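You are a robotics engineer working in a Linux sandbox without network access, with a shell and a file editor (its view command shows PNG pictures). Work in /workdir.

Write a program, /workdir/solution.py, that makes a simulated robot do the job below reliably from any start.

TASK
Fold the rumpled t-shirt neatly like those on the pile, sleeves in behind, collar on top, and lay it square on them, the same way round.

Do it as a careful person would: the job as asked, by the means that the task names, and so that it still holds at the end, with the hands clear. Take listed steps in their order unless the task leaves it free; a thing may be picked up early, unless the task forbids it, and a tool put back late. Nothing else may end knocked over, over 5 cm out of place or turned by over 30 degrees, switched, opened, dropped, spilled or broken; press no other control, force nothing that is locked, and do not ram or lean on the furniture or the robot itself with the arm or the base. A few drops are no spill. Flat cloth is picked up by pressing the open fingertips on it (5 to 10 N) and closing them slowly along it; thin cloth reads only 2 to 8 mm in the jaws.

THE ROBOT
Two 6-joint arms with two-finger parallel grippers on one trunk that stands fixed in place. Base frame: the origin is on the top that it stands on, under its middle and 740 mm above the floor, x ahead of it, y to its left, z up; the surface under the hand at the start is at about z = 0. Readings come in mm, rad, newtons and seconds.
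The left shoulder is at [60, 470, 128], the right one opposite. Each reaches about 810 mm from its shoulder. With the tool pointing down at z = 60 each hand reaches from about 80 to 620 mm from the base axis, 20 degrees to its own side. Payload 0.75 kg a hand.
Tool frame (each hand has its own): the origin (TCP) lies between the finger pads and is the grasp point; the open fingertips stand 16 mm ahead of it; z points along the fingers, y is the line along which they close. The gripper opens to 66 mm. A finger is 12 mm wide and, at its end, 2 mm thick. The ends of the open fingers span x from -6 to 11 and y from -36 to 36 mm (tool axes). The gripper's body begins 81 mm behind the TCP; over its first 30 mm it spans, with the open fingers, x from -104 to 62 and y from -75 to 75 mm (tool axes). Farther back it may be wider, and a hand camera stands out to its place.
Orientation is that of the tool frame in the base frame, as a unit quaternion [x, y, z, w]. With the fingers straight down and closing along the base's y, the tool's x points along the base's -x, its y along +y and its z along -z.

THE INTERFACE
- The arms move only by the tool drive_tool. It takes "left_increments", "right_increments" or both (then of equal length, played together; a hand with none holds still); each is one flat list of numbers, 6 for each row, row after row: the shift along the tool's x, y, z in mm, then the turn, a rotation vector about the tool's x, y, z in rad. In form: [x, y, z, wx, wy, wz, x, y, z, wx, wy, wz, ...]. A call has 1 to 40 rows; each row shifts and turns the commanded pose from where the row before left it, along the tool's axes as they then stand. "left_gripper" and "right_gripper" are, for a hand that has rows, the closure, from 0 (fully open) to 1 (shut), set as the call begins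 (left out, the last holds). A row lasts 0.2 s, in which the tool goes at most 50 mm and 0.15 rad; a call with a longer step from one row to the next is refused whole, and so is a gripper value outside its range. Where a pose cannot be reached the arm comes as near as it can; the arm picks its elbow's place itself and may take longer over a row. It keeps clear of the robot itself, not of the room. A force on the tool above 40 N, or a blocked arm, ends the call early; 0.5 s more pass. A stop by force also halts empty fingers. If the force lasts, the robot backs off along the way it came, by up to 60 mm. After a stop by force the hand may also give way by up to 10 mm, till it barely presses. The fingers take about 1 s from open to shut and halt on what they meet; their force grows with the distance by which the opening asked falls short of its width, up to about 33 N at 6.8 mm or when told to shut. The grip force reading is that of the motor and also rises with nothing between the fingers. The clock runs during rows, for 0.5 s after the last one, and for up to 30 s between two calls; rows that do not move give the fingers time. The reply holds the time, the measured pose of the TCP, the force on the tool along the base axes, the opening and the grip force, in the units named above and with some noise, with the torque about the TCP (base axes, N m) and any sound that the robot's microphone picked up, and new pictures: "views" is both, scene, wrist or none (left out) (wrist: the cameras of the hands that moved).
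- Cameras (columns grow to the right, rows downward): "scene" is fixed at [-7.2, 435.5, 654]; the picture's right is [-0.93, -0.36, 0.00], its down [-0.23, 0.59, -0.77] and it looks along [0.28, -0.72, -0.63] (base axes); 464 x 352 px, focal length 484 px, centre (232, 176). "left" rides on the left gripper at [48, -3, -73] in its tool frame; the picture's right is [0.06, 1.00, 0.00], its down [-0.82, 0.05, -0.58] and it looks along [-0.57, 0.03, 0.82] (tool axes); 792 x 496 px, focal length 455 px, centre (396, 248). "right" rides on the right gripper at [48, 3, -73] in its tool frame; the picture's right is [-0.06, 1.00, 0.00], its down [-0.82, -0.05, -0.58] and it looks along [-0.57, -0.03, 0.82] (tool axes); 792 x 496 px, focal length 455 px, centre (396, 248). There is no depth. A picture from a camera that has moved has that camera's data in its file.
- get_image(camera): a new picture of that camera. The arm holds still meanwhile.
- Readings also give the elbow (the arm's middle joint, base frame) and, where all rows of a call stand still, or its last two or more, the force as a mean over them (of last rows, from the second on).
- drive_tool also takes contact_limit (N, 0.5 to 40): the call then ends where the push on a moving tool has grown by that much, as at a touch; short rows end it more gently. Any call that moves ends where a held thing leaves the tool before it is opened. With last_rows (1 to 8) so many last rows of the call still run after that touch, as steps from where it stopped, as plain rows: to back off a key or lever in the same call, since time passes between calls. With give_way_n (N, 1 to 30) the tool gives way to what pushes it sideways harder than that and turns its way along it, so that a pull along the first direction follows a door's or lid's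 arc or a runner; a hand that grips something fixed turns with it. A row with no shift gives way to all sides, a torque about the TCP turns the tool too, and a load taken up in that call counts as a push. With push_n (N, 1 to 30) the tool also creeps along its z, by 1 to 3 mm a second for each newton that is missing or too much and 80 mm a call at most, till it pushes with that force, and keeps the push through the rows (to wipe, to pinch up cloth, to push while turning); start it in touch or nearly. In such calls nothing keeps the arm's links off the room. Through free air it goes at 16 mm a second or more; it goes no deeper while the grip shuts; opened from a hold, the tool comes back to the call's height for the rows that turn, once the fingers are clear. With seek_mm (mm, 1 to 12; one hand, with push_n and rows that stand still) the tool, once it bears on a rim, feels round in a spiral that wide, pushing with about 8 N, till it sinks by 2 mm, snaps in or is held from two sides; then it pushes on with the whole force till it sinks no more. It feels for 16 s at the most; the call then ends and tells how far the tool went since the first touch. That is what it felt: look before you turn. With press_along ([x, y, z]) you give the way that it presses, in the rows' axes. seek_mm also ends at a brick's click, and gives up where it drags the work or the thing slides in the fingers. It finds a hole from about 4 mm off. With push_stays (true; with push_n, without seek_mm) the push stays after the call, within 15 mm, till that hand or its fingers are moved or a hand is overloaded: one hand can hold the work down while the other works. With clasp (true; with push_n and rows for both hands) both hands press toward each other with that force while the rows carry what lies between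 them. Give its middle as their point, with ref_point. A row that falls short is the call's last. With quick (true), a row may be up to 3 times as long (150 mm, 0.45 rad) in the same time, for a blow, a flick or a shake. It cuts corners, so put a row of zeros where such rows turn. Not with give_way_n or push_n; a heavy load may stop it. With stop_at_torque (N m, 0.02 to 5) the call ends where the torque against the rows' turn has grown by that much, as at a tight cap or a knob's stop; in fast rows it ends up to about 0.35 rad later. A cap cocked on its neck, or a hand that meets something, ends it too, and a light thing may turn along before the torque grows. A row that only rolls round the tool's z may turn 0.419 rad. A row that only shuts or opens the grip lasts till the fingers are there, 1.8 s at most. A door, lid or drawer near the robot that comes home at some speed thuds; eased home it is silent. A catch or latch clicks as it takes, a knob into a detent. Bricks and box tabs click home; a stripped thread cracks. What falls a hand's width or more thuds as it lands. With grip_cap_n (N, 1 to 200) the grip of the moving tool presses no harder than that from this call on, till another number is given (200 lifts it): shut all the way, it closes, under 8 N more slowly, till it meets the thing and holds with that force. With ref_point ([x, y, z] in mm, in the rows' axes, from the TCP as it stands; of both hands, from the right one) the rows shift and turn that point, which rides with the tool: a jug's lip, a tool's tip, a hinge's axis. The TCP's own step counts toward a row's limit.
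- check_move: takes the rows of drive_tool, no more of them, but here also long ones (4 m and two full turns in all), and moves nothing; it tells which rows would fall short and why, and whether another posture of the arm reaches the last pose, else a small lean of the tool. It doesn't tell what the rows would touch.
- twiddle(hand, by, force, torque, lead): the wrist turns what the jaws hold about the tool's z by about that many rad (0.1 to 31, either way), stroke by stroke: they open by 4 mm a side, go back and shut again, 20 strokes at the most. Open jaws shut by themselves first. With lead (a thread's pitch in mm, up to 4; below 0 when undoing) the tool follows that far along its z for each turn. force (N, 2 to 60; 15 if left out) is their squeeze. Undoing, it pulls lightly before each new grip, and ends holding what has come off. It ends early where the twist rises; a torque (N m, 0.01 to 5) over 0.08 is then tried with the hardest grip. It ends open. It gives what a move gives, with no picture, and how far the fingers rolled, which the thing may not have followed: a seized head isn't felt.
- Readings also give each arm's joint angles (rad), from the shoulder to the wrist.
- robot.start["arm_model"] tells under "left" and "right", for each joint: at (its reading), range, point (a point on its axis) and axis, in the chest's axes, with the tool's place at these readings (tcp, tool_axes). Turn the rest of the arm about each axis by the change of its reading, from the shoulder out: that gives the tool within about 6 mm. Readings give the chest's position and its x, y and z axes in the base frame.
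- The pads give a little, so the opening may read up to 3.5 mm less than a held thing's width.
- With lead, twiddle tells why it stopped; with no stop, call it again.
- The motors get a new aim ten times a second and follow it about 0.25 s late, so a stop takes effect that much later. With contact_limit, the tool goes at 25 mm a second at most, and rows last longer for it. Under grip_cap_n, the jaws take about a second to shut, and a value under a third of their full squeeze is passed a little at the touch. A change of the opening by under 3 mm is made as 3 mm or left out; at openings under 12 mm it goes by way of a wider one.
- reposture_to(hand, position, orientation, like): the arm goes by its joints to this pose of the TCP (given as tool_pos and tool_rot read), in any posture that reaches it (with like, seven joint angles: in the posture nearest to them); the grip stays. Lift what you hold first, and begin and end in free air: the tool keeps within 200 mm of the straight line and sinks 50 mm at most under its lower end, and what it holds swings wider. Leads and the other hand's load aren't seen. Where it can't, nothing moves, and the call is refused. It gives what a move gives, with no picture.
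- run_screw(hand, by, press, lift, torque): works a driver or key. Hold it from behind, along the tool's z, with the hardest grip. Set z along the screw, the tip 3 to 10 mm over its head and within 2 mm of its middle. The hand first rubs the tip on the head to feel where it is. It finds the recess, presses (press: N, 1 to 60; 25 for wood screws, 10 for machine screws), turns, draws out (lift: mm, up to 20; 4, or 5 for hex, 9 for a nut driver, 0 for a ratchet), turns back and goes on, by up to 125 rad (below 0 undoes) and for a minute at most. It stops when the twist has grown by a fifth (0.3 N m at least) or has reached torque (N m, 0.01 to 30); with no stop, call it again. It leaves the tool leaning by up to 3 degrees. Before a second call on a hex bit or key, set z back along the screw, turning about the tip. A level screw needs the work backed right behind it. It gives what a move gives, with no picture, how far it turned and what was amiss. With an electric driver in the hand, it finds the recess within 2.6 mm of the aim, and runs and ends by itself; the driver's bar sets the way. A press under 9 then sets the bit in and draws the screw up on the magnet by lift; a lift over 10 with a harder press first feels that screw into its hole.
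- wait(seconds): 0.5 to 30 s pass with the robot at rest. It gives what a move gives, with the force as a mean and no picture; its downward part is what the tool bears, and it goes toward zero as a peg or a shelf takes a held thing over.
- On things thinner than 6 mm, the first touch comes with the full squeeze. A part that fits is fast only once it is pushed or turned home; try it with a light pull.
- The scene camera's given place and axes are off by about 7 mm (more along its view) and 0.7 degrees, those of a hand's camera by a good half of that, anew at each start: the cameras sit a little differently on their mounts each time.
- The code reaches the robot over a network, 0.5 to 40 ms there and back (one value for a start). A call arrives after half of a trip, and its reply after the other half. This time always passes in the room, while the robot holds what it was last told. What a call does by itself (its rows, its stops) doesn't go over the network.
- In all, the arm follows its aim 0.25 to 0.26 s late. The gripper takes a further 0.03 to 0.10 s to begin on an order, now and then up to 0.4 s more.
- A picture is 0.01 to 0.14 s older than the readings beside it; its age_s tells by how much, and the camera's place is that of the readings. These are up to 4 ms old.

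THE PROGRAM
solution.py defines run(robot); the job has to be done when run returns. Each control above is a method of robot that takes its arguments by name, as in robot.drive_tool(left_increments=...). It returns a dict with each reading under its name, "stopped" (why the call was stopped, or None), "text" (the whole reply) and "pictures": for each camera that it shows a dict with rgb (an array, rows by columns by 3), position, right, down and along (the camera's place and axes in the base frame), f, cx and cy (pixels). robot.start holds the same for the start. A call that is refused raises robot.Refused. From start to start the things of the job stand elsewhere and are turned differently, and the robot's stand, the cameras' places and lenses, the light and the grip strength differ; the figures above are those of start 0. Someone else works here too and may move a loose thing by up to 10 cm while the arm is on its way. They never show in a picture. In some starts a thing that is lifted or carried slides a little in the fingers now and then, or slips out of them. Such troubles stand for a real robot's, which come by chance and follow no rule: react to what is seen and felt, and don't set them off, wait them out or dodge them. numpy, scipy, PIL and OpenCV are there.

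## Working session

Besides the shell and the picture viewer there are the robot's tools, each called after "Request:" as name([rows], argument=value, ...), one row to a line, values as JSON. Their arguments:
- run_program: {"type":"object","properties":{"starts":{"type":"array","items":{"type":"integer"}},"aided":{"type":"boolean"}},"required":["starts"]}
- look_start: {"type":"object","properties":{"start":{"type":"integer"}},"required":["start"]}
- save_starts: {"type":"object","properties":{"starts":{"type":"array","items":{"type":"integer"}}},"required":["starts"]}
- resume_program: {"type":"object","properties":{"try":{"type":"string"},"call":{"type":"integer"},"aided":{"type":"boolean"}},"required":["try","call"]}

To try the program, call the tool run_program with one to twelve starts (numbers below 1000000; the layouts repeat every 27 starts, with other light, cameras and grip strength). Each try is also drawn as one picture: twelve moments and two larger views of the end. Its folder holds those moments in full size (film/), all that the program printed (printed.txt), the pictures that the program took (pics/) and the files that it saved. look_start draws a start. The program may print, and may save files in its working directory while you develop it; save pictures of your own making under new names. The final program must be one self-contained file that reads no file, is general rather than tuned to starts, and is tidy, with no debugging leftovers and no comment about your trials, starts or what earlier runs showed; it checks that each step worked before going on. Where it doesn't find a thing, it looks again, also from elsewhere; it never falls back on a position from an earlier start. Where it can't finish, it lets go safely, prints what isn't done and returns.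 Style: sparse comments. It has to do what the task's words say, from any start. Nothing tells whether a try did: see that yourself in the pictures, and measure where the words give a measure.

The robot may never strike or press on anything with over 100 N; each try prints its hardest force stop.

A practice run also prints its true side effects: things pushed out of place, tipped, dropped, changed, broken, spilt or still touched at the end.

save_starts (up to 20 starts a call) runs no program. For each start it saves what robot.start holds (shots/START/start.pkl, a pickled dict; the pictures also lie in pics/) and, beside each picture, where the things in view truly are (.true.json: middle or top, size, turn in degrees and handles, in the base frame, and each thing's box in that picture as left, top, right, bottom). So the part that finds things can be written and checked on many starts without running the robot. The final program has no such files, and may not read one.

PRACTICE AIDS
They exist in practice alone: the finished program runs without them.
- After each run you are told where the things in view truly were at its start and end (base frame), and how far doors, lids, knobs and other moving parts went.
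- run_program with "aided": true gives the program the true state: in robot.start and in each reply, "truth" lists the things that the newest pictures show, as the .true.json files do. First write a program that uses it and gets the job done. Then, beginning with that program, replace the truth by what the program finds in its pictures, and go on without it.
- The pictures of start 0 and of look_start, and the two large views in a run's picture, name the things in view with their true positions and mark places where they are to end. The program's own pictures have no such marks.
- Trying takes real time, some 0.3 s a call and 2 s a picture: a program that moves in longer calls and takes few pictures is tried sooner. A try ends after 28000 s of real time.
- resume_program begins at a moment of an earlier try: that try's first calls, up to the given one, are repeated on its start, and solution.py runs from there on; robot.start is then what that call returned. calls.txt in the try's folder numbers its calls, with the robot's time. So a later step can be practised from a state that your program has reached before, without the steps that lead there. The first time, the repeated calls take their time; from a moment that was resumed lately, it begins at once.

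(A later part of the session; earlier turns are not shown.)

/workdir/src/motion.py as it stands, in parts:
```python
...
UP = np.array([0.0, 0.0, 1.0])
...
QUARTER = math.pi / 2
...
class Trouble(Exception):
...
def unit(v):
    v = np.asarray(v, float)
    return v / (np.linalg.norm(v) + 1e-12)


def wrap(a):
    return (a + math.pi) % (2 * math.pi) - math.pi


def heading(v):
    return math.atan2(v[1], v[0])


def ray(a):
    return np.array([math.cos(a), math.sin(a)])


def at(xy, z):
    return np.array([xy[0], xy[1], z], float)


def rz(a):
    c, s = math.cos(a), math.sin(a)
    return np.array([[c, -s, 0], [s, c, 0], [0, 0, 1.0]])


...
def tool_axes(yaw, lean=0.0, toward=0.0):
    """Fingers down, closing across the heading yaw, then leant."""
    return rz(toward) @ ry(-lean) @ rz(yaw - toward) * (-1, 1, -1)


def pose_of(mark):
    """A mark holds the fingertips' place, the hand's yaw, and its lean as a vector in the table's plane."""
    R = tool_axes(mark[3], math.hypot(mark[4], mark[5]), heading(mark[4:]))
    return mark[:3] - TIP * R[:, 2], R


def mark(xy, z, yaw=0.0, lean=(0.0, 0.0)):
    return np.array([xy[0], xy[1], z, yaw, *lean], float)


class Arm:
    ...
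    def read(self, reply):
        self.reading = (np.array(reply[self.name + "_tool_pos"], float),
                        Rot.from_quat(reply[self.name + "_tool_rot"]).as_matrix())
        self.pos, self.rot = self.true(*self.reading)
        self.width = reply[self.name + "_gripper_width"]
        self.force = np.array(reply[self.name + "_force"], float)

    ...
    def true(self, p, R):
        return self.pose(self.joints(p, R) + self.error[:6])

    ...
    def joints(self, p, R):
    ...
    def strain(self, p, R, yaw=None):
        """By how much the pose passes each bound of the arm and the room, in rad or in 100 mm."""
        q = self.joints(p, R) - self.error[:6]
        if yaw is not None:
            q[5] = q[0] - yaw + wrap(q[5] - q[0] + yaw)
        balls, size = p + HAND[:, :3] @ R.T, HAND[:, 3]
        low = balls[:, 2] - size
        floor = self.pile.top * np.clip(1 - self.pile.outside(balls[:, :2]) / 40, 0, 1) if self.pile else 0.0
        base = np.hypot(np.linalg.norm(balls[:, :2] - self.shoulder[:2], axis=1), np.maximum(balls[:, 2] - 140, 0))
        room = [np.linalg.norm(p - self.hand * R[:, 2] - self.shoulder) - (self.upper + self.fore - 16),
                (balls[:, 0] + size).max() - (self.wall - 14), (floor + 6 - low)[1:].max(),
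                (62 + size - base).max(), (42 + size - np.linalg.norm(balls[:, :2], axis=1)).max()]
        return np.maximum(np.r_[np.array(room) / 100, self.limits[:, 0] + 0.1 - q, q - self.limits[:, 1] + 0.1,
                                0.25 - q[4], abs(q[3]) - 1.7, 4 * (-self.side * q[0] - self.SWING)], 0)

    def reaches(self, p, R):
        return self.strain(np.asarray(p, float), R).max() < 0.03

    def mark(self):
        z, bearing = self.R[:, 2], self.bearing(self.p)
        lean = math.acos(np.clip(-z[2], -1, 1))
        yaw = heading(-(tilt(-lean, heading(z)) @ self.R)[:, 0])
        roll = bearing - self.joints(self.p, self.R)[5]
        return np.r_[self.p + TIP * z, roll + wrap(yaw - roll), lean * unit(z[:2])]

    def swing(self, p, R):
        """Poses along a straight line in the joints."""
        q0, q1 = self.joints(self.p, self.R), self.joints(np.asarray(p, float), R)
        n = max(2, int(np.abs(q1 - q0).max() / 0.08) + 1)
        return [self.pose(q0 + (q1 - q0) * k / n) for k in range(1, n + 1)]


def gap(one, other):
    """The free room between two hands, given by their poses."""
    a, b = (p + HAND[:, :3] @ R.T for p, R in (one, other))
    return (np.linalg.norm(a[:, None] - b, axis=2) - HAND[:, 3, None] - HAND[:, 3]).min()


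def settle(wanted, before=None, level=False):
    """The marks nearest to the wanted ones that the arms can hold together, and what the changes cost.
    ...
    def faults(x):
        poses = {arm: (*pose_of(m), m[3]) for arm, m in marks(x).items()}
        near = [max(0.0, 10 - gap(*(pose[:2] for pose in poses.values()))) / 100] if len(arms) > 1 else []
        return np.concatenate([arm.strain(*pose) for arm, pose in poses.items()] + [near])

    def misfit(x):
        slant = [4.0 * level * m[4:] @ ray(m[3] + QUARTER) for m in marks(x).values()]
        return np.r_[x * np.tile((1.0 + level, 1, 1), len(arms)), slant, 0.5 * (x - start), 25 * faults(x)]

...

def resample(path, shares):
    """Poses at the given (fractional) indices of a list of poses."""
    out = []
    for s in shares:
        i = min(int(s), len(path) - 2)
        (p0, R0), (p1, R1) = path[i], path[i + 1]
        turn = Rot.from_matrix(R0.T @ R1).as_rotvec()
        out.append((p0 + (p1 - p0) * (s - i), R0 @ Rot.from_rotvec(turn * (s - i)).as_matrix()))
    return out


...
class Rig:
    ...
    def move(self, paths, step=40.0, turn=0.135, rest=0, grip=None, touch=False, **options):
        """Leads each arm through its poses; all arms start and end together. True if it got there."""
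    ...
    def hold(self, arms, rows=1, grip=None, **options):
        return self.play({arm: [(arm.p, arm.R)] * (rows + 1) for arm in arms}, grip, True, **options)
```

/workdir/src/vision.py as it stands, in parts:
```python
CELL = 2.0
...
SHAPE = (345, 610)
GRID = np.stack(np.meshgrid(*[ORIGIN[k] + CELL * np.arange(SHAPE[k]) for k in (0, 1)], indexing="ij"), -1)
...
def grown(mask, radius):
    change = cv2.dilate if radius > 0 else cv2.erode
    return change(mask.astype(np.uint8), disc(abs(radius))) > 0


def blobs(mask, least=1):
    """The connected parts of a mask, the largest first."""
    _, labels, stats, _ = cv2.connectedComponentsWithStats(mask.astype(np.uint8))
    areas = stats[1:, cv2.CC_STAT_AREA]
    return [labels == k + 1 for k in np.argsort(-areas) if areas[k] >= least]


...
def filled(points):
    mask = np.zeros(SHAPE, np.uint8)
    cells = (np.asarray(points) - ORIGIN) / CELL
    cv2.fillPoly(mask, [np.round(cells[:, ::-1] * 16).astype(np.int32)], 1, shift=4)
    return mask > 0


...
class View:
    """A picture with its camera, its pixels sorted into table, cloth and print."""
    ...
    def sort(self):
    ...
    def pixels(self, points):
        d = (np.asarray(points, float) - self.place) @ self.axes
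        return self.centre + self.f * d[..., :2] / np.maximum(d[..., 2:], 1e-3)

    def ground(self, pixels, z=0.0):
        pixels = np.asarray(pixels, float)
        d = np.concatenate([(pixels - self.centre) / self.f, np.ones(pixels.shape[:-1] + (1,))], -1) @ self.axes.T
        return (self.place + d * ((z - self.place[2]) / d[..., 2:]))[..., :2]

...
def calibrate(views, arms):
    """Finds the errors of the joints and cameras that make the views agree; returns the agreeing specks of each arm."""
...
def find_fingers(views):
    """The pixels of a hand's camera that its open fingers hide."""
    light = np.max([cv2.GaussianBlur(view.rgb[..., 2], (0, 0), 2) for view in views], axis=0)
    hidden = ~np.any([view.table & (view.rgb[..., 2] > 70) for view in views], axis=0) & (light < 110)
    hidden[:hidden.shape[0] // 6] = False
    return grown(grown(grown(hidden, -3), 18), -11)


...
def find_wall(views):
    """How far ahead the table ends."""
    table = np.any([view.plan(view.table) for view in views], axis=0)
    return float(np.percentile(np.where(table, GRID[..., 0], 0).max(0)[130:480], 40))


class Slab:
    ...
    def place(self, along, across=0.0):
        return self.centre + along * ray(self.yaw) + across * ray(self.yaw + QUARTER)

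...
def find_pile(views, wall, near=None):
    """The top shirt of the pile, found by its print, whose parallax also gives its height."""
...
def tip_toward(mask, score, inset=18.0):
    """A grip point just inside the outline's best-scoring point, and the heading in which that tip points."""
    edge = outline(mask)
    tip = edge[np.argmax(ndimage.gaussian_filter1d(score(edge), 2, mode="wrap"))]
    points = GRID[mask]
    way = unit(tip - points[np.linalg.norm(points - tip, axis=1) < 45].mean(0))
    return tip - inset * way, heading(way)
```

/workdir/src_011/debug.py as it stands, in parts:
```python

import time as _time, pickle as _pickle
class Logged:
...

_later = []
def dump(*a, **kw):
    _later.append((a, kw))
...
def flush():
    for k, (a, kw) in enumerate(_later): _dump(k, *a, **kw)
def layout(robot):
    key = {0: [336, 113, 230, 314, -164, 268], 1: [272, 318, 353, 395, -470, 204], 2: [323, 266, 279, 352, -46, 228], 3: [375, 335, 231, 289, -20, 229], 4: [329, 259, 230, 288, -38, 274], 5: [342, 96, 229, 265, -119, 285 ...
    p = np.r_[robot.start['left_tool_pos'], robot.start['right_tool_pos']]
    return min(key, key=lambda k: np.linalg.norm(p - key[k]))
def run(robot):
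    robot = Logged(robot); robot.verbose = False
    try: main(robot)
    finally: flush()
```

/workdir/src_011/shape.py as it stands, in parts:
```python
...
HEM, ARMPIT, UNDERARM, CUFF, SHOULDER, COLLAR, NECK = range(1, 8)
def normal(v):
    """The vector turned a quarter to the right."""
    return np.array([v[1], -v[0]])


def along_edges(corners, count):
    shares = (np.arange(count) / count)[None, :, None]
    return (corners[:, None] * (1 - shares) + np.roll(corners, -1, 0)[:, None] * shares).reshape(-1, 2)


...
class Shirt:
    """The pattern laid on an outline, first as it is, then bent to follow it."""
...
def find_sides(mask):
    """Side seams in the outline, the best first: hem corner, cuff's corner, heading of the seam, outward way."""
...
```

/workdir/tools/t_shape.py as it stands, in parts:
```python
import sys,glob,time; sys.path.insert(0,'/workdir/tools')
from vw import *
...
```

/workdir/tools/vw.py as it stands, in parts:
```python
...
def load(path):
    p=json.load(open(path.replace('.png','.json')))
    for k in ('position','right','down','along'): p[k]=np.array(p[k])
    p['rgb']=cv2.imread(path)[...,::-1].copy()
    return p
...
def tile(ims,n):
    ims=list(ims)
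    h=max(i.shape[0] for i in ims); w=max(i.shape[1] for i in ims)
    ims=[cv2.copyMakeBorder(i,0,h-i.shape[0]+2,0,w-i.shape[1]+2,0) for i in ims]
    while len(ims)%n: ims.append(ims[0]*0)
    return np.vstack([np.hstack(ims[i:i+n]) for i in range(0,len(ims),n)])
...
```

```bash
cd /workdir; cat > src/hands.py <<'E'


def between(steps, spacing):
    """The steps, each a mark for every hand, with more put in so that no hand goes farther than the spacing."""
    out = steps[:1]
    for a, b in zip(steps, steps[1:]):
        n = 1 + int(max(np.linalg.norm((b[arm] - a[arm]) * (1, 1, 1, 120, 120, 120)) for arm in a) / spacing)
        out += [{arm: a[arm] + (b[arm] - a[arm]) * k / n for arm in a} for k in range(1, n + 1)]
    return out


class Hands(Rig):
    """Looking, pinching, carrying and letting go."""

    def __init__(self, robot):
        super().__init__(robot)
        self.arms = (self.left, self.right)
        self.wall, self.pile, self.views = None, None, []
        self.holding = set()

    def other(self, arm):
        return self.right if arm is self.left else self.left

    def travel(self, goals, **options):
        """Takes empty hands to poses in free air, by way of places farther apart if they would meet."""
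        def drawn_back(arm, pose):
            away = max(0.0, min(120.0, np.linalg.norm(pose[0][:2] - arm.shoulder[:2]) - 330))
            return pose[0] + at(-away * ray(arm.bearing(pose[0])), 20), pose[1]

        def route(arm, leave, arrive):
            here = (arm.p, arm.R)
            if arm not in goals:
                return [here, here]
            stops = [here] + [drawn_back(arm, here)] * leave + [drawn_back(arm, goals[arm])] * arrive + [goals[arm]]
            return [pose for a, b in zip(stops, stops[1:]) for pose in arm.swing(a, b)]

        for leave, arrive in ((0, 0), (0, 1), (1, 0), (1, 1)):
            paths = {arm: route(arm, leave, arrive) for arm in self.arms}
            even = [resample(way, np.linspace(0, len(way) - 1, 25)) for way in paths.values()]
            gaps = [gap(*poses) for poses in zip(*even)]
            if min(gaps) > min(30, gaps[0] - 3, gaps[-1] - 3) and gaps[-1] > 0:
                return self.move({arm: paths[arm] for arm in goals}, step=80, turn=0.25, quick=True, **options)
        raise Trouble("the hands are in each other's way")

    def overhead(self, arm, xy, height=520.0, back=40.0):
        """A pose from which the hand's camera, rolled to the top, looks down on xy."""
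        bearing = -arm.side * min(-arm.side * arm.bearing(xy), arm.SWING - 0.04)
        reach = np.linalg.norm(xy - arm.shoulder[:2])
        for back in np.arange(back, 500.0, 20.0):
            lean = 0.6 + math.atan2(back - 40, height + 90)
            pose = (at(arm.shoulder[:2] + (reach - back) * ray(bearing), height),
                    tool_axes(bearing + 2.92 * arm.side, lean, bearing))
            if arm.reaches(*pose):
                return pose
        raise Trouble(f"the {arm.name} hand cannot look at {np.round(xy)}")

    def upright(self, arm, xy, z):
        return pose_of(settle({arm: mark(xy, z, arm.bearing(xy))})[0][arm])

    def parked(self, arm):
        bearing = -0.1 * arm.side
        return at(arm.shoulder[:2] + 330 * ray(bearing), 400), tool_axes(bearing + 2.92 * arm.side, 0.6, bearing)

    def shoot(self, goals):
        self.travel(goals, rest=2, grip=0.0, views="wrist")
        self.views = [View(self.last["pictures"][arm.name], arm) for arm in goals]
        return self.views

    def survey(self):
        """Looks over the table with both hands and sets the cameras right by the marks on it."""
        views = [View(self.robot.start["pictures"]["scene"])]
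        self.travel({arm: self.parked(arm) for arm in self.arms})
        for left, right in (((400, 330, 500), (250, -30, 520)), ((330, 170, 520), (300, -230, 520)),
                            ((250, -20, 520), (420, -380, 480))):
            views += self.shoot({arm: self.overhead(arm, np.array(spot[:2]), spot[2])
                                 for arm, spot in zip(self.arms, (left, right))})
        self.travel({arm: self.overhead(arm, np.array([380, 300 * arm.side]), 400) for arm in self.arms})
        for left, right in (((300, 260, 265), (330, -60, 185)), ((330, 80, 185), (300, -260, 265))):
            views += self.shoot({arm: self.upright(arm, spot[:2], spot[2]) for arm, spot in zip(self.arms, (left, right))})
        for arm in self.arms:
            arm.fingers = find_fingers([view for view in views if view.arm is arm])
        for view in views:
            view.sort()
        calibrate(views, self.arms)
        self.wall = self.left.wall = self.right.wall = find_wall(views)
        self.note_pile(find_pile(views, self.wall))
        self.views = views

    def note_pile(self, pile):
        self.pile = self.left.pile = self.right.pile = pile

    def look(self, xy, z=4.0):
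        """The shirt's footprint, from pictures of the place taken from both sides."""
        aims = {self.left: (40, 60), self.right: (-65, -40)}
        self.shoot({arm: self.overhead(arm, np.asarray(xy) + aim, 500, 140) for arm, aim in aims.items()})
        return self.shirt(z)

    def shirt(self, z=4.0):
        """Where the last pictures show the shirt on the table."""
        cloth, table = np.zeros(SHAPE, bool), np.zeros(SHAPE, bool)
        corners = self.pile.corners(10)
        for view in self.views:
            shadow = view.ground(view.pixels([at(c, self.pile.top) for c in corners]), z)
            hidden = filled(cv2.convexHull(np.vstack([shadow, corners]).astype(np.float32))[:, 0])
            cloth |= view.plan(view.cloth | view.print, z) & ~hidden
            table |= view.plan(view.table, z)
        mask = ndimage.binary_fill_holes(grown(grown(cloth & ~table & (GRID[..., 0] < self.wall - 8), 2), -2))
        parts = blobs(grown(grown(mask, -2), 2), 2000)
        return parts[0] if parts else None

    def shows_print(self, mask):
        seen = np.any([view.plan(view.print, 4.0) for view in self.views], axis=0)
        return (seen & grown(mask, -3)).sum() * CELL ** 2 > 1200

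    def plan(self, ways):
        """Steps that the arms can follow. A way starts with its pinch, whose yaw is the heading of the ridge it raises."""
        steps = between([dict(zip(ways, marks)) for marks in zip(*ways.values())], 110)

        def turned(step, rolls):
            return {arm: step[arm] + (0, 0, 0, roll, 0, 0) for arm, roll in zip(ways, rolls)}

        def rolls_of(arm):
            ridge, bearing = ways[arm][0][3], arm.bearing(ways[arm][0])
            return [0.0] if arm in self.holding else [bearing - ridge + wrap(ridge + k - bearing) for k in (0, math.pi)]

        options, trouble = [], None
        for rolls in itertools.product(*map(rolls_of, ways)):
            try:
                first = settle(turned(steps[0], rolls), level=True)
                options.append((first[2] + settle(turned(steps[-1], rolls))[2], rolls, first))
            except Trouble as error:
                trouble = error
        for _, rolls, first in sorted(options, key=lambda option: option[0]):
            try:
                path = [first]
                for step in steps[1:]:
                    path.append(settle(turned(step, rolls), path[-1][1]))
                return [step[0] for step in path]
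            except Trouble as error:
                trouble = error
        raise trouble

    def pinch(self, marks, opening=36.0, force=6.0):
        """Presses the open fingertips on the cloth and closes them along it. True if every hand holds some."""
        above = settle({arm: m + (0, 0, 70, 0, 0, 0) for arm, m in marks.items()})[0]
        arms = [arm for arm in marks if arm not in self.holding]
        self.travel({arm: pose_of(above[arm]) for arm in arms}, grip=1 - opening / 66)
        self.move({arm: [(p - 12 * R[:, 2], R)] for arm in arms for p, R in [pose_of(marks[arm])]}, step=35)
        self.hold(arms, 5, push_n=force)
        self.hold(arms, 2, push_n=force, grip=1.0)
        self.holding |= set(arms)
        return self.holds()

    def holds(self):
        return all(arm.width > 0.6 for arm in self.holding)

    def carry(self, steps, step=45.0, **options):
        """Follows the steps from where the hands are. True if they got there and still hold the cloth."""
        fine = between([{arm: arm.mark() for arm in steps[0]}] + list(steps), 35)[1:]
        paths = {arm: [pose_of(marks[arm]) for marks in fine] for arm in steps[0]}
        return self.move(paths, step=step, turn=0.14, **options) and self.holds()

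    def release(self, opening=28.0):
        arms, self.holding = list(self.holding), set()
        self.hold(arms, 1, grip=1 - opening / 66)
        steps = [settle({arm: arm.mark() + np.r_[up * UP - back * arm.R[:, 2], 0, 0, 0] for arm in arms})[0]
                 for up, back in ((12, 20), (70, 45))]
        self.carry(steps)

    def set_down(self):
        """Lowers whatever the hands still hold on to the table and lets go."""
        loaded = [arm for arm in self.holding if arm.width > 0.6 and arm.p[2] > 90]
        if len(loaded) == 1:
            arm = loaded[0]
            self.holding = {arm}
            self.travel({self.other(arm): self.parked(self.other(arm))}, grip=0.0)
        if loaded:
            marks = {arm: arm.mark() for arm in loaded}
            middle = np.mean([m[:2] for m in marks.values()], axis=0)
            goal = np.array([350.0, 280.0 if loaded == [self.left] else 120.0])
            ways = {arm: [m, mark(m[:2] + (goal - middle) / 2, m[2], m[3]), mark(m[:2] + goal - middle, 40, m[3])]
                    for arm, m in marks.items()}
            self.carry(self.plan(ways)[1:])
        self.release()

    def handle(self, ways, opening=36.0, step=45.0, loose=28.0):
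        """Pinches, carries and lets go. True if the cloth was held all the way."""
        steps = self.plan(ways)
        if self.pinch(steps[0], opening) and self.carry(steps[1:], step):
            self.release(loose)
            return True
        self.set_down()
        return False
E
python3 - <<'E'
s=open('/workdir/src/motion.py').read()
a=s.index('    def swing(self'); b=s.index('def gap(')
s=s[:a]+'''    def swing(self, start, end):
        """Poses along a straight line in the joints."""
        q0, q1 = self.joints(*start), self.joints(*end)
        return [self.pose(q0 + (q1 - q0) * share) for share in np.linspace(0, 1, 13)]


'''+s[b:]
open('/workdir/src/motion.py','w').write(s)
E
cat > src/job.py <<'E'


class Job(Hands):
    MIDDLE = np.array([340.0, 190.0])

    def find(self, xy=MIDDLE, z=4.0):
        mask = self.look(xy, z)
        if mask is None:
            raise Trouble("the shirt is not to be seen")
        return mask

    def clear_of_pile(self, near, far):
        """The least y at which the table is free between two values of x."""
        edge = along_edges(self.pile.corners(15), 20)
        return max([-200.0, *edge[(edge[:, 0] > near) & (edge[:, 0] < far), 1]])

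    def draw_out(self, mask, tip=None):
        """Lifts the shirt by a tip and trails it out; its far tip is then a corner, and both are laid down taut."""
        left, right = self.arms
        middle = GRID[mask].mean(0)
        if tip is None:
            xy, ridge = tip_toward(mask, lambda e: np.linalg.norm(e - middle, axis=1) + 0.2 * (e - middle) @ ray(-0.7), 20)
        else:
            xy, ridge = tip_toward(mask, lambda e: -np.linalg.norm(e - tip, axis=1), 20)
        dump('tip', self.views, mask, [xy], [self.pile.corners()])
        turn = wrap(QUARTER - ridge)
        steps = self.plan({left: [mark(place, z, ridge + share * turn) for place, z, share in (
            (xy, 0, 0), (xy, 190, 0), ((350, 100), 560, 0.3), ((330, 20), 520, 0.5), ((360, 270), 240, 1), ((380, 480), 35, 1))]})
        self.travel({right: self.overhead(right, np.array([350, -330]), 480)})
        if not (self.pinch(steps[0]) and self.carry(steps[1:])):
            return self.set_down()
        for inset in (18, 26):
            self.shoot({right: self.overhead(right, np.array([310, 180]))})
            mask, held = self.shirt(), left.mark()
            xy, ridge = tip_toward(mask, lambda e: np.linalg.norm(e - held[:2], axis=1), inset)
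            span, turn = np.linalg.norm(xy - held[:2]) + 7 + inset, wrap(-QUARTER - ridge)
            dump('laid', self.views, mask, [xy, held]); log('span', span)
            ways = {left: [held], right: [mark(xy, 0, ridge)]}
            for x, y, z, slew in ((320, 200, 185, -0.2), (270, 150, 385, -0.25), (240, 160, 295, -0.3), (360, 190, 155, -0.15), (470, 210, 12, 0)):
                half = ray(QUARTER + slew) * span / 2
                ways[left].append(mark((x, y) + half, z, held[3] + slew))
                ways[right].append(mark((x, y) - half, z, ridge + turn + slew))
            steps = self.plan(ways)
            if self.pinch(steps[0]):
                return self.release() if self.carry(steps[1:]) else self.set_down()
            self.holding = {right}
            self.release()
            self.holding = {left}
        self.set_down()

    def hang_by_side(self, side, front_up):
        """Lifts the shirt by a cuff and the hem's corner below it, and lays it out flat on its front."""
        hem, cuff, seam, out = side
        grips = cuff - 14 * out - 13 * seam, hem - 13 * out + 15 * seam
        dump('side', self.views, None, grips)
        turn = wrap(QUARTER - heading(seam))
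        way = np.sign(out @ normal(seam)) * (-1 if front_up else 1)
        span = np.linalg.norm(grips[0] - grips[1]) + 6
        centre = min(self.MIDDLE[0], self.wall - 255)
        y = max(15.0, self.clear_of_pile(centre - 160, centre + 160) + 30)
        rise = VARY('rise', (25, 10))
        ways = {self.left: [mark(grips[0], 0, heading(seam)), mark(grips[0], 130, heading(seam))],
                self.right: [mark(grips[1], 0, heading(seam)), mark(grips[1], 120, heading(seam))]}
        for (x_cuff, z_cuff), (x_hem, z_hem) in (((-40, 465), (-80, 465 - rise)), ((-240, 440), (-185, 440 - rise)), ((-125, 320), (-180, 300)),
                                                 ((165, 45), (112, 28)), ((208, 8), (143, 6))):
            x_cuff = min(centre + way * x_cuff, self.wall - 35)
            x_hem = centre + way * x_hem
            apart = math.sqrt(span ** 2 - (x_cuff - x_hem) ** 2 - (z_cuff - z_hem) ** 2)
            ways[self.left].append(mark((x_cuff, y + apart), z_cuff, heading(seam) + turn))
            ways[self.right].append(mark((x_hem, y), z_hem, heading(seam) + turn))
        log('side hold', span, turn, way)
        return self.handle(ways)

    def spread(self, mask):
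        """Gets the shirt to lie flat on its front, its collar to the left."""
        for _ in range(10):
            shirt, front_up = Shirt(mask), self.shows_print(mask)
            log('shirt', *np.round([shirt.cover, shirt.misfit, shirt.length, shirt.width(HEM), shirt.width(ARMPIT), heading(shirt.axis)], 2), front_up)
            dump('look', self.views, mask, [], [shirt.corners] if shirt.cover > 0.7 else [])
            if (shirt.cover > 0.8 and shirt.misfit < 6 and shirt.length > 400 and shirt.width(HEM) > 235 and not front_up
                    and shirt.axis[1] > 0.95):
                return shirt
            sides = find_sides(mask) if shirt.cover > 0.45 else []
            for side in sorted(sides, key=lambda side: side[3][0]):
                try:
                    self.hang_by_side(side, front_up)
                    break
                except Trouble as error:
                    log('no side hold', error)
            else:
                self.draw_out(mask, sides[0][1] if sides else None)
            mask = self.find()
        raise Trouble("the shirt does not lie flat")

    def fold_side(self, shirt, mask, way):
        """Folds one side, sleeve and all, on to the back."""
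        axis, out = shirt.axis, way * normal(shirt.axis)
        k = 1 if (shirt.corners[CUFF] - shirt.hem) @ out > 0 else -1
        cuff, hem = (tip_toward(mask, lambda e: e @ lean - np.maximum(np.linalg.norm(e - shirt.corners[k * corner], axis=1) - 30, 0), 0)[0]
                     for corner, lean in ((CUFF, out + 0.2 * axis), (HEM, out - axis)))
        middle = (shirt.corners[[SHOULDER, -SHOULDER, COLLAR, -COLLAR]]).mean(0)
        line = self.pile.width / 2 - 1
        ways = {}
        for arm, xy in ((self.left, cuff - 18 * out - 26 * axis), (self.right, hem - 11 * out + 24 * axis)):
            radius = max((xy - middle) @ out - line, 20)
            ways[arm] = [mark(xy - out * radius * (1 - math.cos(angle)),
                              (angle > 0) * 4 + (10 + 6 * (arm is self.left)) * angle / math.pi + 0.75 * radius * math.sin(angle),
                              heading(axis), 0.6 * angle / math.pi * out) for angle in np.linspace(0, math.pi, 5)]
        dump('fold', self.views, mask, [w[0] for w in ways.values()])
        return self.handle(ways, step=30)

    def strip(self, mask, axis):
        """The rectangle of a shirt whose sides are folded in."""
        points = GRID[mask]
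        for _ in range(2):
            along, across = points @ axis, points @ normal(axis)
            rows = [(a, across[np.abs(along - a) < 6]) for a in np.linspace(along.min() + 30, along.max() - 45, 12)]
            slope = np.polyfit([a for a, _ in rows], [(row.min() + row.max()) / 2 for _, row in rows], 1)[0]
            axis = unit(axis + slope * normal(axis))
        along, across = points @ axis, points @ normal(axis)
        middle, width = np.median([((row.min() + row.max()) / 2, np.ptp(row)) for a, _ in rows for row in [across[np.abs(along - np.median(along) - a + np.mean([r[0] for r in rows])) < 6]] if len(row)], axis=0)
        start = np.median([along[np.abs(across - middle - c) < 5].min() for c in np.linspace(-0.3, 0.3, 7) * width])
        end = np.percentile(along, 99.8)
        return Slab(axis * (start + end) / 2 + normal(axis) * middle, heading(axis), end - start, width + CELL)

    def end_grips(self, mask, slab, across_end):
        """Where the two hands pinch the end of the slab that is away from the collar."""
        local = slab.local(GRID[mask])
        grips = {}
        for arm, way in ((self.left, -1), (self.right, 1)):
            side = np.percentile(way * local[np.abs(local[:, 0] + slab.length / 2 - 28) < 10, 1], 99)
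            side = min(side, slab.width / 2 + 8) - (22 if across_end else 10)
            end = np.percentile(local[np.abs(way * local[:, 1] - side + 8) < 8, 0], 1)
            grips[arm] = slab.place(end + (11 if across_end else 24), way * side)
        return grips

    def fold_half(self, mask, strip):
        """Draws the strip back by its hem and lays that end on the shoulders."""
        axis = ray(strip.yaw)
        across_end = VARY('hem', (0, 1))
        grips = self.end_grips(mask, strip, across_end)
        flap = strip.length - (self.pile.length - 4)
        spine = max(self.clear_of_pile(strip.centre[0] - 110, strip.centre[0] + 110) + 12, -20)
        drag = (strip.place(flap - strip.length / 2)[1] - spine) / axis[1]
        ways = {}
        for arm, xy in grips.items():
            inset = strip.local(xy)[0] + strip.length / 2
            free = flap - inset - 8
            fold = xy + axis * (flap - inset - drag)
            ridge = strip.yaw + QUARTER * across_end
            ways[arm] = [mark(xy, 0, ridge), mark(xy, 60, ridge), mark(xy - axis * (drag - 60), 150, ridge),
                         mark(fold + 15 * axis, free - 12, ridge), mark(fold + 0.6 * free * axis, 0.55 * free, ridge, -0.3 * axis),
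                         mark(fold + free * axis, 24, ridge, -0.6 * axis)]
        dump('half', self.views, mask, list(grips.values()), [strip.corners()], z=8.0); log('half', strip.length, strip.width, strip.yaw, spine, drag)
        return self.handle(ways, step=35)

    def stack(self, mask, packet):
        """Lifts the packet by its fold, turns it about and lays it on the pile, front up."""
        axis, pile = ray(packet.yaw), self.pile
        across_end = VARY('spine', (1, 1, 0))
        grips = self.end_grips(mask, packet, across_end)
        turn = (pile.yaw + math.pi - packet.yaw) % (2 * math.pi)
        dump('stack', self.views, mask, list(grips.values()), [packet.corners()], z=14.0); log('packet', packet.length, packet.width, packet.yaw, turn)
        middle = np.mean(list(grips.values()), axis=0)
        inset = packet.local(middle)[0] + packet.length / 2
        hang = packet.length - inset
        for first in np.arange(pile.length / 2 + 20, -20, -20):
            ways = {}
            for arm, xy in grips.items():
                ridge, aside = packet.yaw + QUARTER * across_end, -packet.local(xy)[1]
                offset = lambda share: rz(share * turn)[:2, :2] @ (xy - middle)
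                high = pile.top + hang + 25
                via = (middle + 40 * axis + pile.place(first)) / 2
                ways[arm] = [mark(xy, 0, ridge), mark(xy + 20 * axis, 0.45 * hang, ridge), mark(xy + 45 * axis, hang + 20, ridge),
                             mark(middle + 20 * axis + offset(0.33), high, ridge + 0.33 * turn), mark(via + offset(0.67), high, ridge + 0.67 * turn),
                             mark(pile.place(first, aside), high - 10, ridge + turn),
                             mark(pile.place(min(first - 20, pile.length / 2 - 20), aside), high - 50, ridge + turn),
                             mark(pile.place(-0.3 * pile.length, aside), pile.top + 45, ridge + turn),
                             mark(pile.place(inset - packet.length / 2, aside), pile.top + 16, ridge + turn)]
            try:
                steps = self.plan(ways)
                break
            except Trouble as error:
                log('first', first, error)
        else:
            raise Trouble("the pile is out of reach")
        log('steps', *[np.round(np.r_[s[self.left], s[self.right]], 1).tolist() for s in (steps[0], steps[-4], steps[-1])])
        ok = self.pinch(steps[0], 46) and self.carry(steps[1:3], 35, views='scene') and self.carry(steps[3:-4], 35, views='scene') and self.carry(steps[-4:], 30, views='scene')
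        self.release(40) if ok else self.set_down()
        return ok

    def run(self):
        self.survey()
        shirt = self.spread(self.shirt())
        mask = shirt.mask
        for way in (-1, 1):
            for _ in range(2):
                done = self.fold_side(shirt, mask, way)
                mask = self.find(z=6.0)
                if done:
                    break
        for _ in range(2):
            done = self.fold_half(mask, self.strip(mask, shirt.axis))
            mask = self.find((340, 110), 12.0)
            if done:
                break
        for _ in range(2):
            if self.stack(mask, self.strip(mask, shirt.axis)):
                break
            mask = self.find((340, 110), 12.0)
        self.shoot({self.right: self.overhead(self.right, self.pile.centre + [40, 40], 480), self.left: self.overhead(self.left, self.pile.centre + [40, 40], 450, 300)})
        dump('done', self.views[:1], None, [], [self.pile.corners()], z=58.0)
E
python3 - <<'E'
s=open('/workdir/src/debug.py').read()
a=s.index('import time as'); b=s.index('_later = []'); c=s.index('def run(robot)')
s='''

import time as _time, traceback as _tb
_log = []; _now = [0.0]; _V = [0]; _chosen = {}
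def log(*a):
    line = f'[{_now[0]:.0f}] ' + ' '.join(str(round(float(x), 2)) if isinstance(x, (float, np.floating)) else str(x) for x in a)
    open('log.txt', 'a').write(line + '\\n')
def VARY(name, options):
    if name not in _chosen:
        k = _V[0]
        for n in _chosen.values(): k //= n[1]
        _chosen[name] = (options[k % len(options)], len(options)); log('VARY', name, _chosen[name][0])
    return _chosen[name][0]
class TimeUp(BaseException): pass
class Logged:
    CAP = 250
    def __init__(self, robot):
        self.r = robot; self.start = robot.start; self.Refused = robot.Refused; self.n = 0; self.truth = robot.start.get('truth')
    def __getattr__(self, name):
        f = getattr(self.r, name)
        def g(**kw):
            if _now[0] > self.CAP: raise TimeUp()
            r = f(**kw); self.n += 1; _now[0] = r.get('t', _now[0])
            extra = {k[:12]: v for k, v in r.items() if 'reach' in k or 'sound' in k or 'heard' in k}
            if name == 'drive_tool':
                s = ''
                for h in ('left', 'right'):
                    if h + '_increments' in kw:
                        n = len(kw[h + '_increments']) // 6
                        s += f" {h[0].upper()}{np.round(r[h + '_tool_pos']).astype(int).tolist()} w{r[h + '_gripper_width']} Fz{r[h + '_force'][2]}"
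                log(f"{'!!' if r['stopped'] or extra else '  '}#{self.n} n{n}{s}", r['stopped'] or '', extra or '')
            for t in r.get('truth') or []:
                if 'own_corners' in t: log('    truth', [[int(v) for v in c] for c in t['own_corners']], 'neck', t['neck'], 'open', t['lies_open'], 'top', t['top_z'], {k: v for k, v in t.items() if k not in ('name', 'centre', 'top_z', 'own_corners', 'lies_open', 'neck', 'box')} or '')
            return r
        return g
'''+s[b:c]+'''def run(robot):
    _V[0] = layout(robot); log('layout', _V[0])
    try: Job(Logged(robot)).run()
    except BaseException as e: log('ENDED', _tb.format_exc()); print('ended', type(e).__name__, e)
    finally: flush()
'''
open('/workdir/src/debug.py','w').write(s)
E
cat > mk.sh <<'E'
#!/bin/bash
cd /workdir; if [ $# = 0 ]; then set -- src/motion.py src/vision.py src/shape.py src/hands.py src/job.py src/debug.py; fi
cat "$@" > solution.py; python3 -m py_compile solution.py
E
./mk.sh
cat > tools/fake.py <<'E'
"""Kinematic stand-in for the robot: checks row limits and joint ranges; pictures are canned."""
import pickle,sys,numpy as np
from scipy.spatial.transform import Rotation as Rot
class Fake:
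    class Refused(Exception): pass
    def __init__(s,ns,start=7):
        s.start=pickle.load(open(f'/workdir/shots/{start}/start.pkl','rb')); s.ns=ns
        s.arms={h:ns['Arm'](h,s.start) for h in('left','right')}; s.t=0; s.w={'left':66,'right':66}; s.bad=0; s.mingap=999
    def drive_tool(s,**kw):
        k=3 if kw.get('quick') else 1; r=dict(s.start); r['pictures']={}
        rows={h:np.array(kw.get(h+'_increments',[])).reshape(-1,6) for h in s.arms}; n=max(len(x) for x in rows.values()); assert 0<n<=40
        for i in range(n):
            for h,a in s.arms.items():
                if not len(rows[h]): continue
                row=rows[h][i]; assert np.linalg.norm(row[:3])<=50*k and np.linalg.norm(row[3:])<=.15*k,(h,row)
                q0=a.joints(a.p,a.R); a.p=a.p+a.R@row[:3]; a.R=a.R@Rot.from_rotvec(row[3:]).as_matrix(); q=a.joints(a.p,a.R); st=a.strain(a.p,a.R)
                if st.max()>.09 or np.abs(q-q0).max()>.5 or a.p[2]<5:
                    s.bad+=1; print('BAD',round(s.t),h,a.p.round(),q.round(2),(q-q0).round(2),np.argmax(st),st.max().round(2))
            g=s.ns['gap'](*[(a.p,a.R) for a in s.arms.values()]); s.mingap=min(s.mingap,g)
            if g<3: s.bad+=1; print('GAP',round(s.t),round(g))
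        for h,a in s.arms.items():
            if h+'_gripper' in kw: s.w[h]=max(5,66*(1-kw[h+'_gripper']))
            r[h+'_tool_pos']=a.p.tolist(); r[h+'_tool_rot']=Rot.from_matrix(a.R).as_quat().tolist(); r[h+'_gripper_width']=s.w[h]
            r['pictures'][h]=dict(s.start['pictures'][h])
        s.t+=n*.2+.5; r['t']=round(s.t,1); r['stopped']=None
        return r
E
cat > tools/dry.py <<'E'
"""dry.py [layouts]: kinematic run on canned masks for the piles of the given layouts"""
import sys,os,json,glob,time; sys.path.insert(0,'/workdir/tools'); os.chdir('/tmp')
import numpy as np, cv2
from fake import Fake
ns={}; exec(open('/workdir/solution.py').read(),ns)
Slab=ns['Slab']; poly=lambda p: ns['filled'](np.array(p,float)); M=lambda n: cv2.imread(f'/workdir/runs/011_start7/{n}.png',0)>0
flat=[(340+x,y) for x,y in ns['PATTERN']]
cut=lambda lo,hi,y0=-99,dy=0:[(np.clip(x,lo,hi),max(y,y0)+dy) for x,y in flat]
J=ns['Job']; ns['dump']=lambda *a,**k:None; ns['Logged'].CAP=1e3
verbose='-v' in sys.argv
ns['log']=lambda *a: print(*[round(float(x),2) if isinstance(x,float) else x for x in a]) if verbose or a[0] in('ENDED','no side hold') else last.append(a)
for V in [int(v) for v in sys.argv[1:] if v!='-v'] or range(27):
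    last=[]
    t=json.load(open(sorted(glob.glob(f'/workdir/shots/{V}/pics/*scene.true.json'))[0])); t=t if isinstance(t,list) else list(t.values())[0]
    p=max([x for x in t if 'folded' in x['name']],key=lambda x:x['centre'][2]); yaw=np.radians([v for k,v in p.items() if 'turn' in k or 'yaw' in k][0]+90)
    masks=[M('m00_heap'),M('m01_laid'),M('m02_diag'),poly(flat),poly(cut(245,999)),poly(cut(245,435)),poly(cut(245,435,200,-205))]
    def survey(s): s.wall=s.left.wall=s.right.wall=600; s.note_pile(Slab(p['centre'][:2],yaw,229,189,42))
    J.survey=survey; J.shirt=lambda s,z=4: masks.pop(0); J.shows_print=lambda s,m: False
    ns['_chosen'].clear(); f=Fake(ns,V); t0=time.time(); ns['run'](f)
    print(V,np.round(p['centre'][:2]),round(yaw,2),'bad',f.bad,'t',round(f.t),'gap',round(f.mingap),'cpu',round(time.time()-t0,1),'first',[round(a[1]) for a in last if a[0]=='first'][-1:])
E
python3 tools/dry.py 7 -v 2>&1 | grep -v '  #' | cut -c1-330
```

```text
Traceback (most recent call last):
  File "/workdir/tools/dry.py", line 15, in <module>
    p=max([x for x in t if 'folded' in x['name']],key=lambda x:x['centre'][2]); yaw=np.radians([v for k,v in p.items() if 'turn' in k or 'yaw' in k][0]+90)
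                      ^
TypeError: 'float' object is not iterable
```

```bash
cd /workdir; python3 -c "
import json;t=json.load(open('shots/7/pics/000_scene.true.json'));print(json.dumps(t)[:900])"; ls shots | tr '\n' ' '
```

```text
{"time_s": 0.0, "things": [{"name": "orange t-shirt", "centre": [254.0, 144.0, 26.0], "corners": [[283.0, 255.0, 8.0], [141.0, 174.0, 5.0], [195.0, 63.0, 31.0], [358.0, 58.0, 8.0]], "top_z": 73.0, "own_corners": [[272.0, 139.0, 1.0], [235.0, 194.0, 1.0], [212.0, 229.0, 5.0], [324.0, 74.0, 1.0]], "lies_open": 0.24, "neck": [248.0, 259.0, 1.0], "box": [142, 203, 224, 265]}, {"name": "folded orange t-shirt", "centre": [122.0, -178.0, 31.0], "size": [189.0, 229.0, 21.0], "yaw": -83.0, "tilt": 0, "foot_top_z": [21.0, 42.0], "box": [276, 216, 359, 280]}, {"name": "folded orange t-shirt", "centre": [135.0, -180.0, 10.0], "size": [189.0, 229.0, 21.0], "yaw": -85.0, "tilt": 0, "foot_top_z": [-2.0, 22.0], "box": [275, 240, 357, 283]}]}
0 1 10 11 12 13 14 15 16 17 18 19 2 20 21 22 23 24 25 26 27 28 29 3 4 5 54 55 6 7 8 9 
```

```bash
cd /workdir; sed -i "s/t=t if isinstance(t,list) else list(t.values())\[0\]/t=t['things']/" tools/dry.py; python3 tools/dry.py 7 -v 2>&1 | grep -v '  #' | cut -c1-330
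```

```text
layout 7
shirt 0.25 80.32 416.16 289.34 84.01 0.63 False
span 424.37
shirt 0.64 8.19 345.69 174.29 272.46 2.33 False
VARY rise 10
side hold 287.07 -1.03 -1.0
shirt 1.01 0.61 426.49 309.85 320.66 1.57 False
VARY hem 1
half 422.0 192.0 1.57 -20 217.0
VARY spine 1
packet 220.0 192.0 1.57 1.69
first 134.5 the left hand cannot get to [  17. -119.   58.] and the right hand cannot get to [  34. -261.   58.]
first 114.5 the left hand cannot get to [  17. -119.   58.] and the right hand cannot get to [  34. -261.   58.]
first 94.5 the left hand cannot get to [  17. -119.   58.] and the right hand cannot get to [  34. -261.   58.]
first 74.5 the left hand cannot get to [  17. -119.   58.] and the right hand cannot get to [  34. -261.   58.]
steps [412.8, 9.0, 0.0, 0.0, -0.0, 0.0, 269.2, 9.0, 0.0, 0.0, 0.2, -0.0] [147.5, -102.5, 224.0, 1.6, -0.2, -0.4, 165.0, -245.1, 224.0, 1.7, 0.0, 0.0] [17.0, -118.5, 58.0, 1.0, -1.1, -0.4, 34.5, -261.1, 58.0, 1.7, -0.4, 0.1]
7 [ 122. -178.] 0.12 bad 0 t 122 gap 3 cpu 2.9 first []
```

```bash
cd /workdir; python3 tools/dry.py 2>&1 | cut -c1-200 | grep -v '^  ' | tail -60
```

```text
0 [ 175. -274.] -0.12 bad 0 t 116 gap 5 cpu 1.8 first []
BAD 34 right [468.   6.  85.] [ 0.97  0.91  0.66 -0.36  1.32 -1.75] [-0.02  0.36 -0.59  0.04  0.21 -0.11] 0 0.0
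1 [ 188. -196.] 0.26 bad 1 t 118 gap 4 cpu 1.8 first []
BAD 99 left [412.  10.  86.] [-0.92  0.88  0.66 -0.    1.55 -0.91] [-0.    0.34 -0.55  0.    0.21 -0.  ] 0 0.0
2 [ 249. -203.] 0.4 bad 1 t 123 gap 6 cpu 1.9 first []
BAD 102 left [412.  10.  86.] [-0.92  0.88  0.66 -0.    1.55 -0.91] [-0.    0.34 -0.55  0.    0.21 -0.  ] 0 0.0
3 [ 217. -230.] -0.37 bad 1 t 125 gap 6 cpu 1.8 first []
BAD 96 left [412.  10.  86.] [-0.92  0.88  0.66 -0.    1.55 -0.91] [-0.    0.34 -0.55  0.    0.21 -0.  ] 0 0.0
4 [ 215. -231.] 0.37 bad 1 t 120 gap 5 cpu 1.9 first []
BAD 30 right [468.   6.  85.] [ 0.97  0.91  0.66 -0.36  1.32 -1.75] [-0.02  0.36 -0.59  0.04  0.21 -0.11] 0 0.0
5 [ 281. -337.] 0.03 bad 1 t 115 gap 5 cpu 3.3 first [54]
BAD 31 right [468.   6.  85.] [ 0.97  0.91  0.66 -0.36  1.32 -1.75] [-0.02  0.36 -0.59  0.04  0.21 -0.11] 0 0.0
BAD 118 left [134. -54. 198.] [-1.21  0.41  1.24 -0.64  1.29 -2.82] [ 0.04 -0.34  0.51 -0.03 -0.12  0.13] 0 0.0
6 [ 234. -166.] 0.51 bad 2 t 123 gap 4 cpu 1.9 first []
7 [ 122. -178.] 0.12 bad 0 t 122 gap 3 cpu 2.9 first [74]
BAD 104 left [ 389. -215.  254.] [-1.18  0.85  0.74  1.14  0.22 -1.58] [-0.03  0.08 -0.05  0.6  -0.08 -0.61] 17 0.03
BAD 104 left [ 387. -234.  251.] [-1.2   0.97  0.61  1.7   0.24 -2.15] [-0.02  0.12 -0.13  0.56  0.02 -0.57] 0 0.03
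BAD 109 left [ 382. -231.  239.] [-1.19  0.92  0.67  1.18  0.2  -1.69] [ 0.01 -0.05  0.06 -0.52 -0.04  0.47] 17 0.05
BAD 109 left [ 377. -227.  228.] [-1.17  0.89  0.68  0.54  0.23 -1.1 ] [ 0.01 -0.02  0.01 -0.64  0.03  0.59] 17 0.02
8 [ 308. -294.] -0.51 bad 4 t 116 gap 5 cpu 3.6 first [74]
9 [ 144. -256.] -0.05 bad 0 t 115 gap 5 cpu 1.8 first []
10 [ 270. -272.] 0.33 bad 0 t 119 gap 6 cpu 1.8 first []
BAD 33 right [468.   6.  85.] [ 0.97  0.91  0.66 -0.36  1.32 -1.75] [-0.02  0.36 -0.59  0.04  0.21 -0.11] 0 0.0
BAD 103 left [425.  23.  86.] [-0.88  0.88  0.66 -0.02  1.57  0.69] [-0.    0.35 -0.56  0.    0.21 -0.01] 0 0.0
11 [ 295. -307.] 0.16 bad 2 t 126 gap 6 cpu 1.8 first []
BAD 33 right [468.   6.  85.] [ 0.97  0.91  0.66 -0.36  1.32 -1.75] [-0.02  0.36 -0.59  0.04  0.21 -0.11] 0 0.0
12 [ 210. -279.] -0.19 bad 1 t 114 gap 5 cpu 1.8 first []
BAD 83 left [425.  28.  86.] [-0.87  0.88  0.66 -0.02  1.59 -2.45] [-0.    0.34 -0.55  0.    0.21 -0.  ] 0 0.0
BAD 100 left [412.  10.  86.] [-0.92  0.88  0.66 -0.    1.55 -0.91] [-0.    0.34 -0.55  0.    0.21 -0.  ] 0 0.0
13 [ 227. -234.] -0.42 bad 2 t 123 gap 5 cpu 1.8 first []
BAD 102 left [412.  10.  86.] [-0.92  0.88  0.66 -0.    1.55 -0.91] [-0.    0.34 -0.55  0.    0.21 -0.  ] 0 0.0
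14 [ 186. -212.] -0.44 bad 1 t 125 gap 6 cpu 1.8 first []
GAP 107 3
GAP 107 2
BAD 112 left [124. -53. 196.] [-1.2   0.45  1.21 -0.72  1.36 -2.79] [ 0.04 -0.36  0.56 -0.03 -0.12  0.16] 0 0.0
15 [ 213. -181.] 0.37 bad 3 t 116 gap 2 cpu 1.8 first []
BAD 30 right [468.   6.  85.] [ 0.97  0.91  0.66 -0.36  1.32 -1.75] [-0.02  0.36 -0.59  0.04  0.21 -0.11] 0 0.0
BAD 82 left [425.  28.  86.] [-0.87  0.88  0.66 -0.02  1.59 -2.45] [-0.    0.34 -0.55  0.    0.21 -0.01] 0 0.0
16 [ 177. -183.] 0.26 bad 2 t 117 gap 5 cpu 1.8 first []
BAD 34 right [468.   6.  85.] [ 0.97  0.91  0.66 -0.36  1.32 -1.75] [-0.02  0.36 -0.59  0.04  0.21 -0.11] 0 0.0
BAD 98 left [412.  10.  86.] [-0.92  0.88  0.66 -0.    1.55 -0.91] [-0.    0.34 -0.55  0.    0.21 -0.  ] 0 0.0
17 [ 201. -214.] 0.26 bad 2 t 122 gap 5 cpu 1.9 first []
BAD 31 right [468.   6.  85.] [ 0.97  0.91  0.66 -0.36  1.32 -1.75] [-0.02  0.36 -0.59  0.04  0.21 -0.11] 0 0.0
18 [ 246. -284.] -0.31 bad 1 t 121 gap 6 cpu 2.4 first [114]
BAD 34 right [468.   6.  85.] [ 0.97  0.91  0.66 -0.36  1.32 -1.75] [-0.02  0.36 -0.59  0.04  0.21 -0.11] 0 0.0
BAD 119 left [161. -58. 204.] [-1.25  0.4   1.18 -0.39  1.25 -2.78] [ 0.02 -0.35  0.52 -0.03 -0.16  0.09] 0 0.0
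19 [ 256. -220.] 0.02 bad 2 t 124 gap 5 cpu 1.8 first []
BAD 30 right [468.   6.  85.] [ 0.97  0.91  0.66 -0.36  1.32 -1.75] [-0.02  0.36 -0.59  0.04  0.21 -0.11] 0 0.0
20 [ 254. -276.] 0.38 bad 1 t 112 gap 5 cpu 1.7 first []
BAD 83 left [425.  28.  86.] [-0.87  0.88  0.66 -0.02  1.59 -2.45] [-0.    0.34 -0.55  0.    0.21 -0.01] 0 0.0
21 [ 236. -271.] 0.28 bad 1 t 119 gap 5 cpu 1.8 first []
22 [ 234. -202.] -0.12 bad 0 t 121 gap 6 cpu 1.7 first []
Traceback (most recent call last):
ValueError: max() iterable argument is empty
```

```bash
cd /workdir; python3 - <<'E'
s=open('src/motion.py').read()
a=s.index('    def misfit(x):\n        slant'); b=s.index('def resample(')
s=s[:a]+'''    def misfit(x, weight):
        slant = [4.0 * level * m[4:] @ ray(m[3] + QUARTER) for m in marks(x).values()]
        return np.r_[x * np.tile((1.0 + level, 1, 1), len(arms)), slant, 0.5 * (x - start), weight * faults(x)]

    x = start = np.zeros(3 * len(arms)) if before is None else before
    for weight in (15, 40, 100):
        fit = optimize.least_squares(misfit, x + 0.01, method="lm", ftol=3e-3, xtol=3e-3, max_nfev=20 * len(x), args=(weight,))
        x = fit.x
        if faults(x).max() < 0.025:
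            return marks(x), x, fit.cost
    raise Trouble(" and ".join(f"the {arm.name} hand cannot get to {np.round(wanted[arm][:3])}" for arm in arms))


'''+s[b:]
s=s.replace("0.25 - q[4], abs(q[3]) - 1.7","0.3 - q[4], abs(q[3]) - 1.4").replace("max(0.0, 10 - gap","max(0.0, 14 - gap")
open('src/motion.py','w').write(s)
E
sed -i 's/np.abs(q-q0).max()>.5 /np.abs(q-q0).max()>.65 /' tools/fake.py; ./mk.sh; python3 tools/dry.py 5 6 7 8 9 15 18 2>&1 | cut -c1-200 | grep -v '^  ' | tail -60
```

```text
5 [ 281. -337.] 0.03 bad 0 t 121 gap 10 cpu 3.3 first [54]
6 [ 234. -166.] 0.51 bad 0 t 124 gap 10 cpu 1.9 first []
7 [ 122. -178.] 0.12 bad 0 t 124 gap 6 cpu 2.1 first []
8 [ 308. -294.] -0.51 bad 0 t 118 gap 10 cpu 4.7 first [54]
9 [ 144. -256.] -0.05 bad 0 t 118 gap 10 cpu 1.8 first []
15 [ 213. -181.] 0.37 bad 0 t 121 gap 4 cpu 1.9 first []
18 [ 246. -284.] -0.31 bad 0 t 123 gap 12 cpu 2.5 first [114]
```

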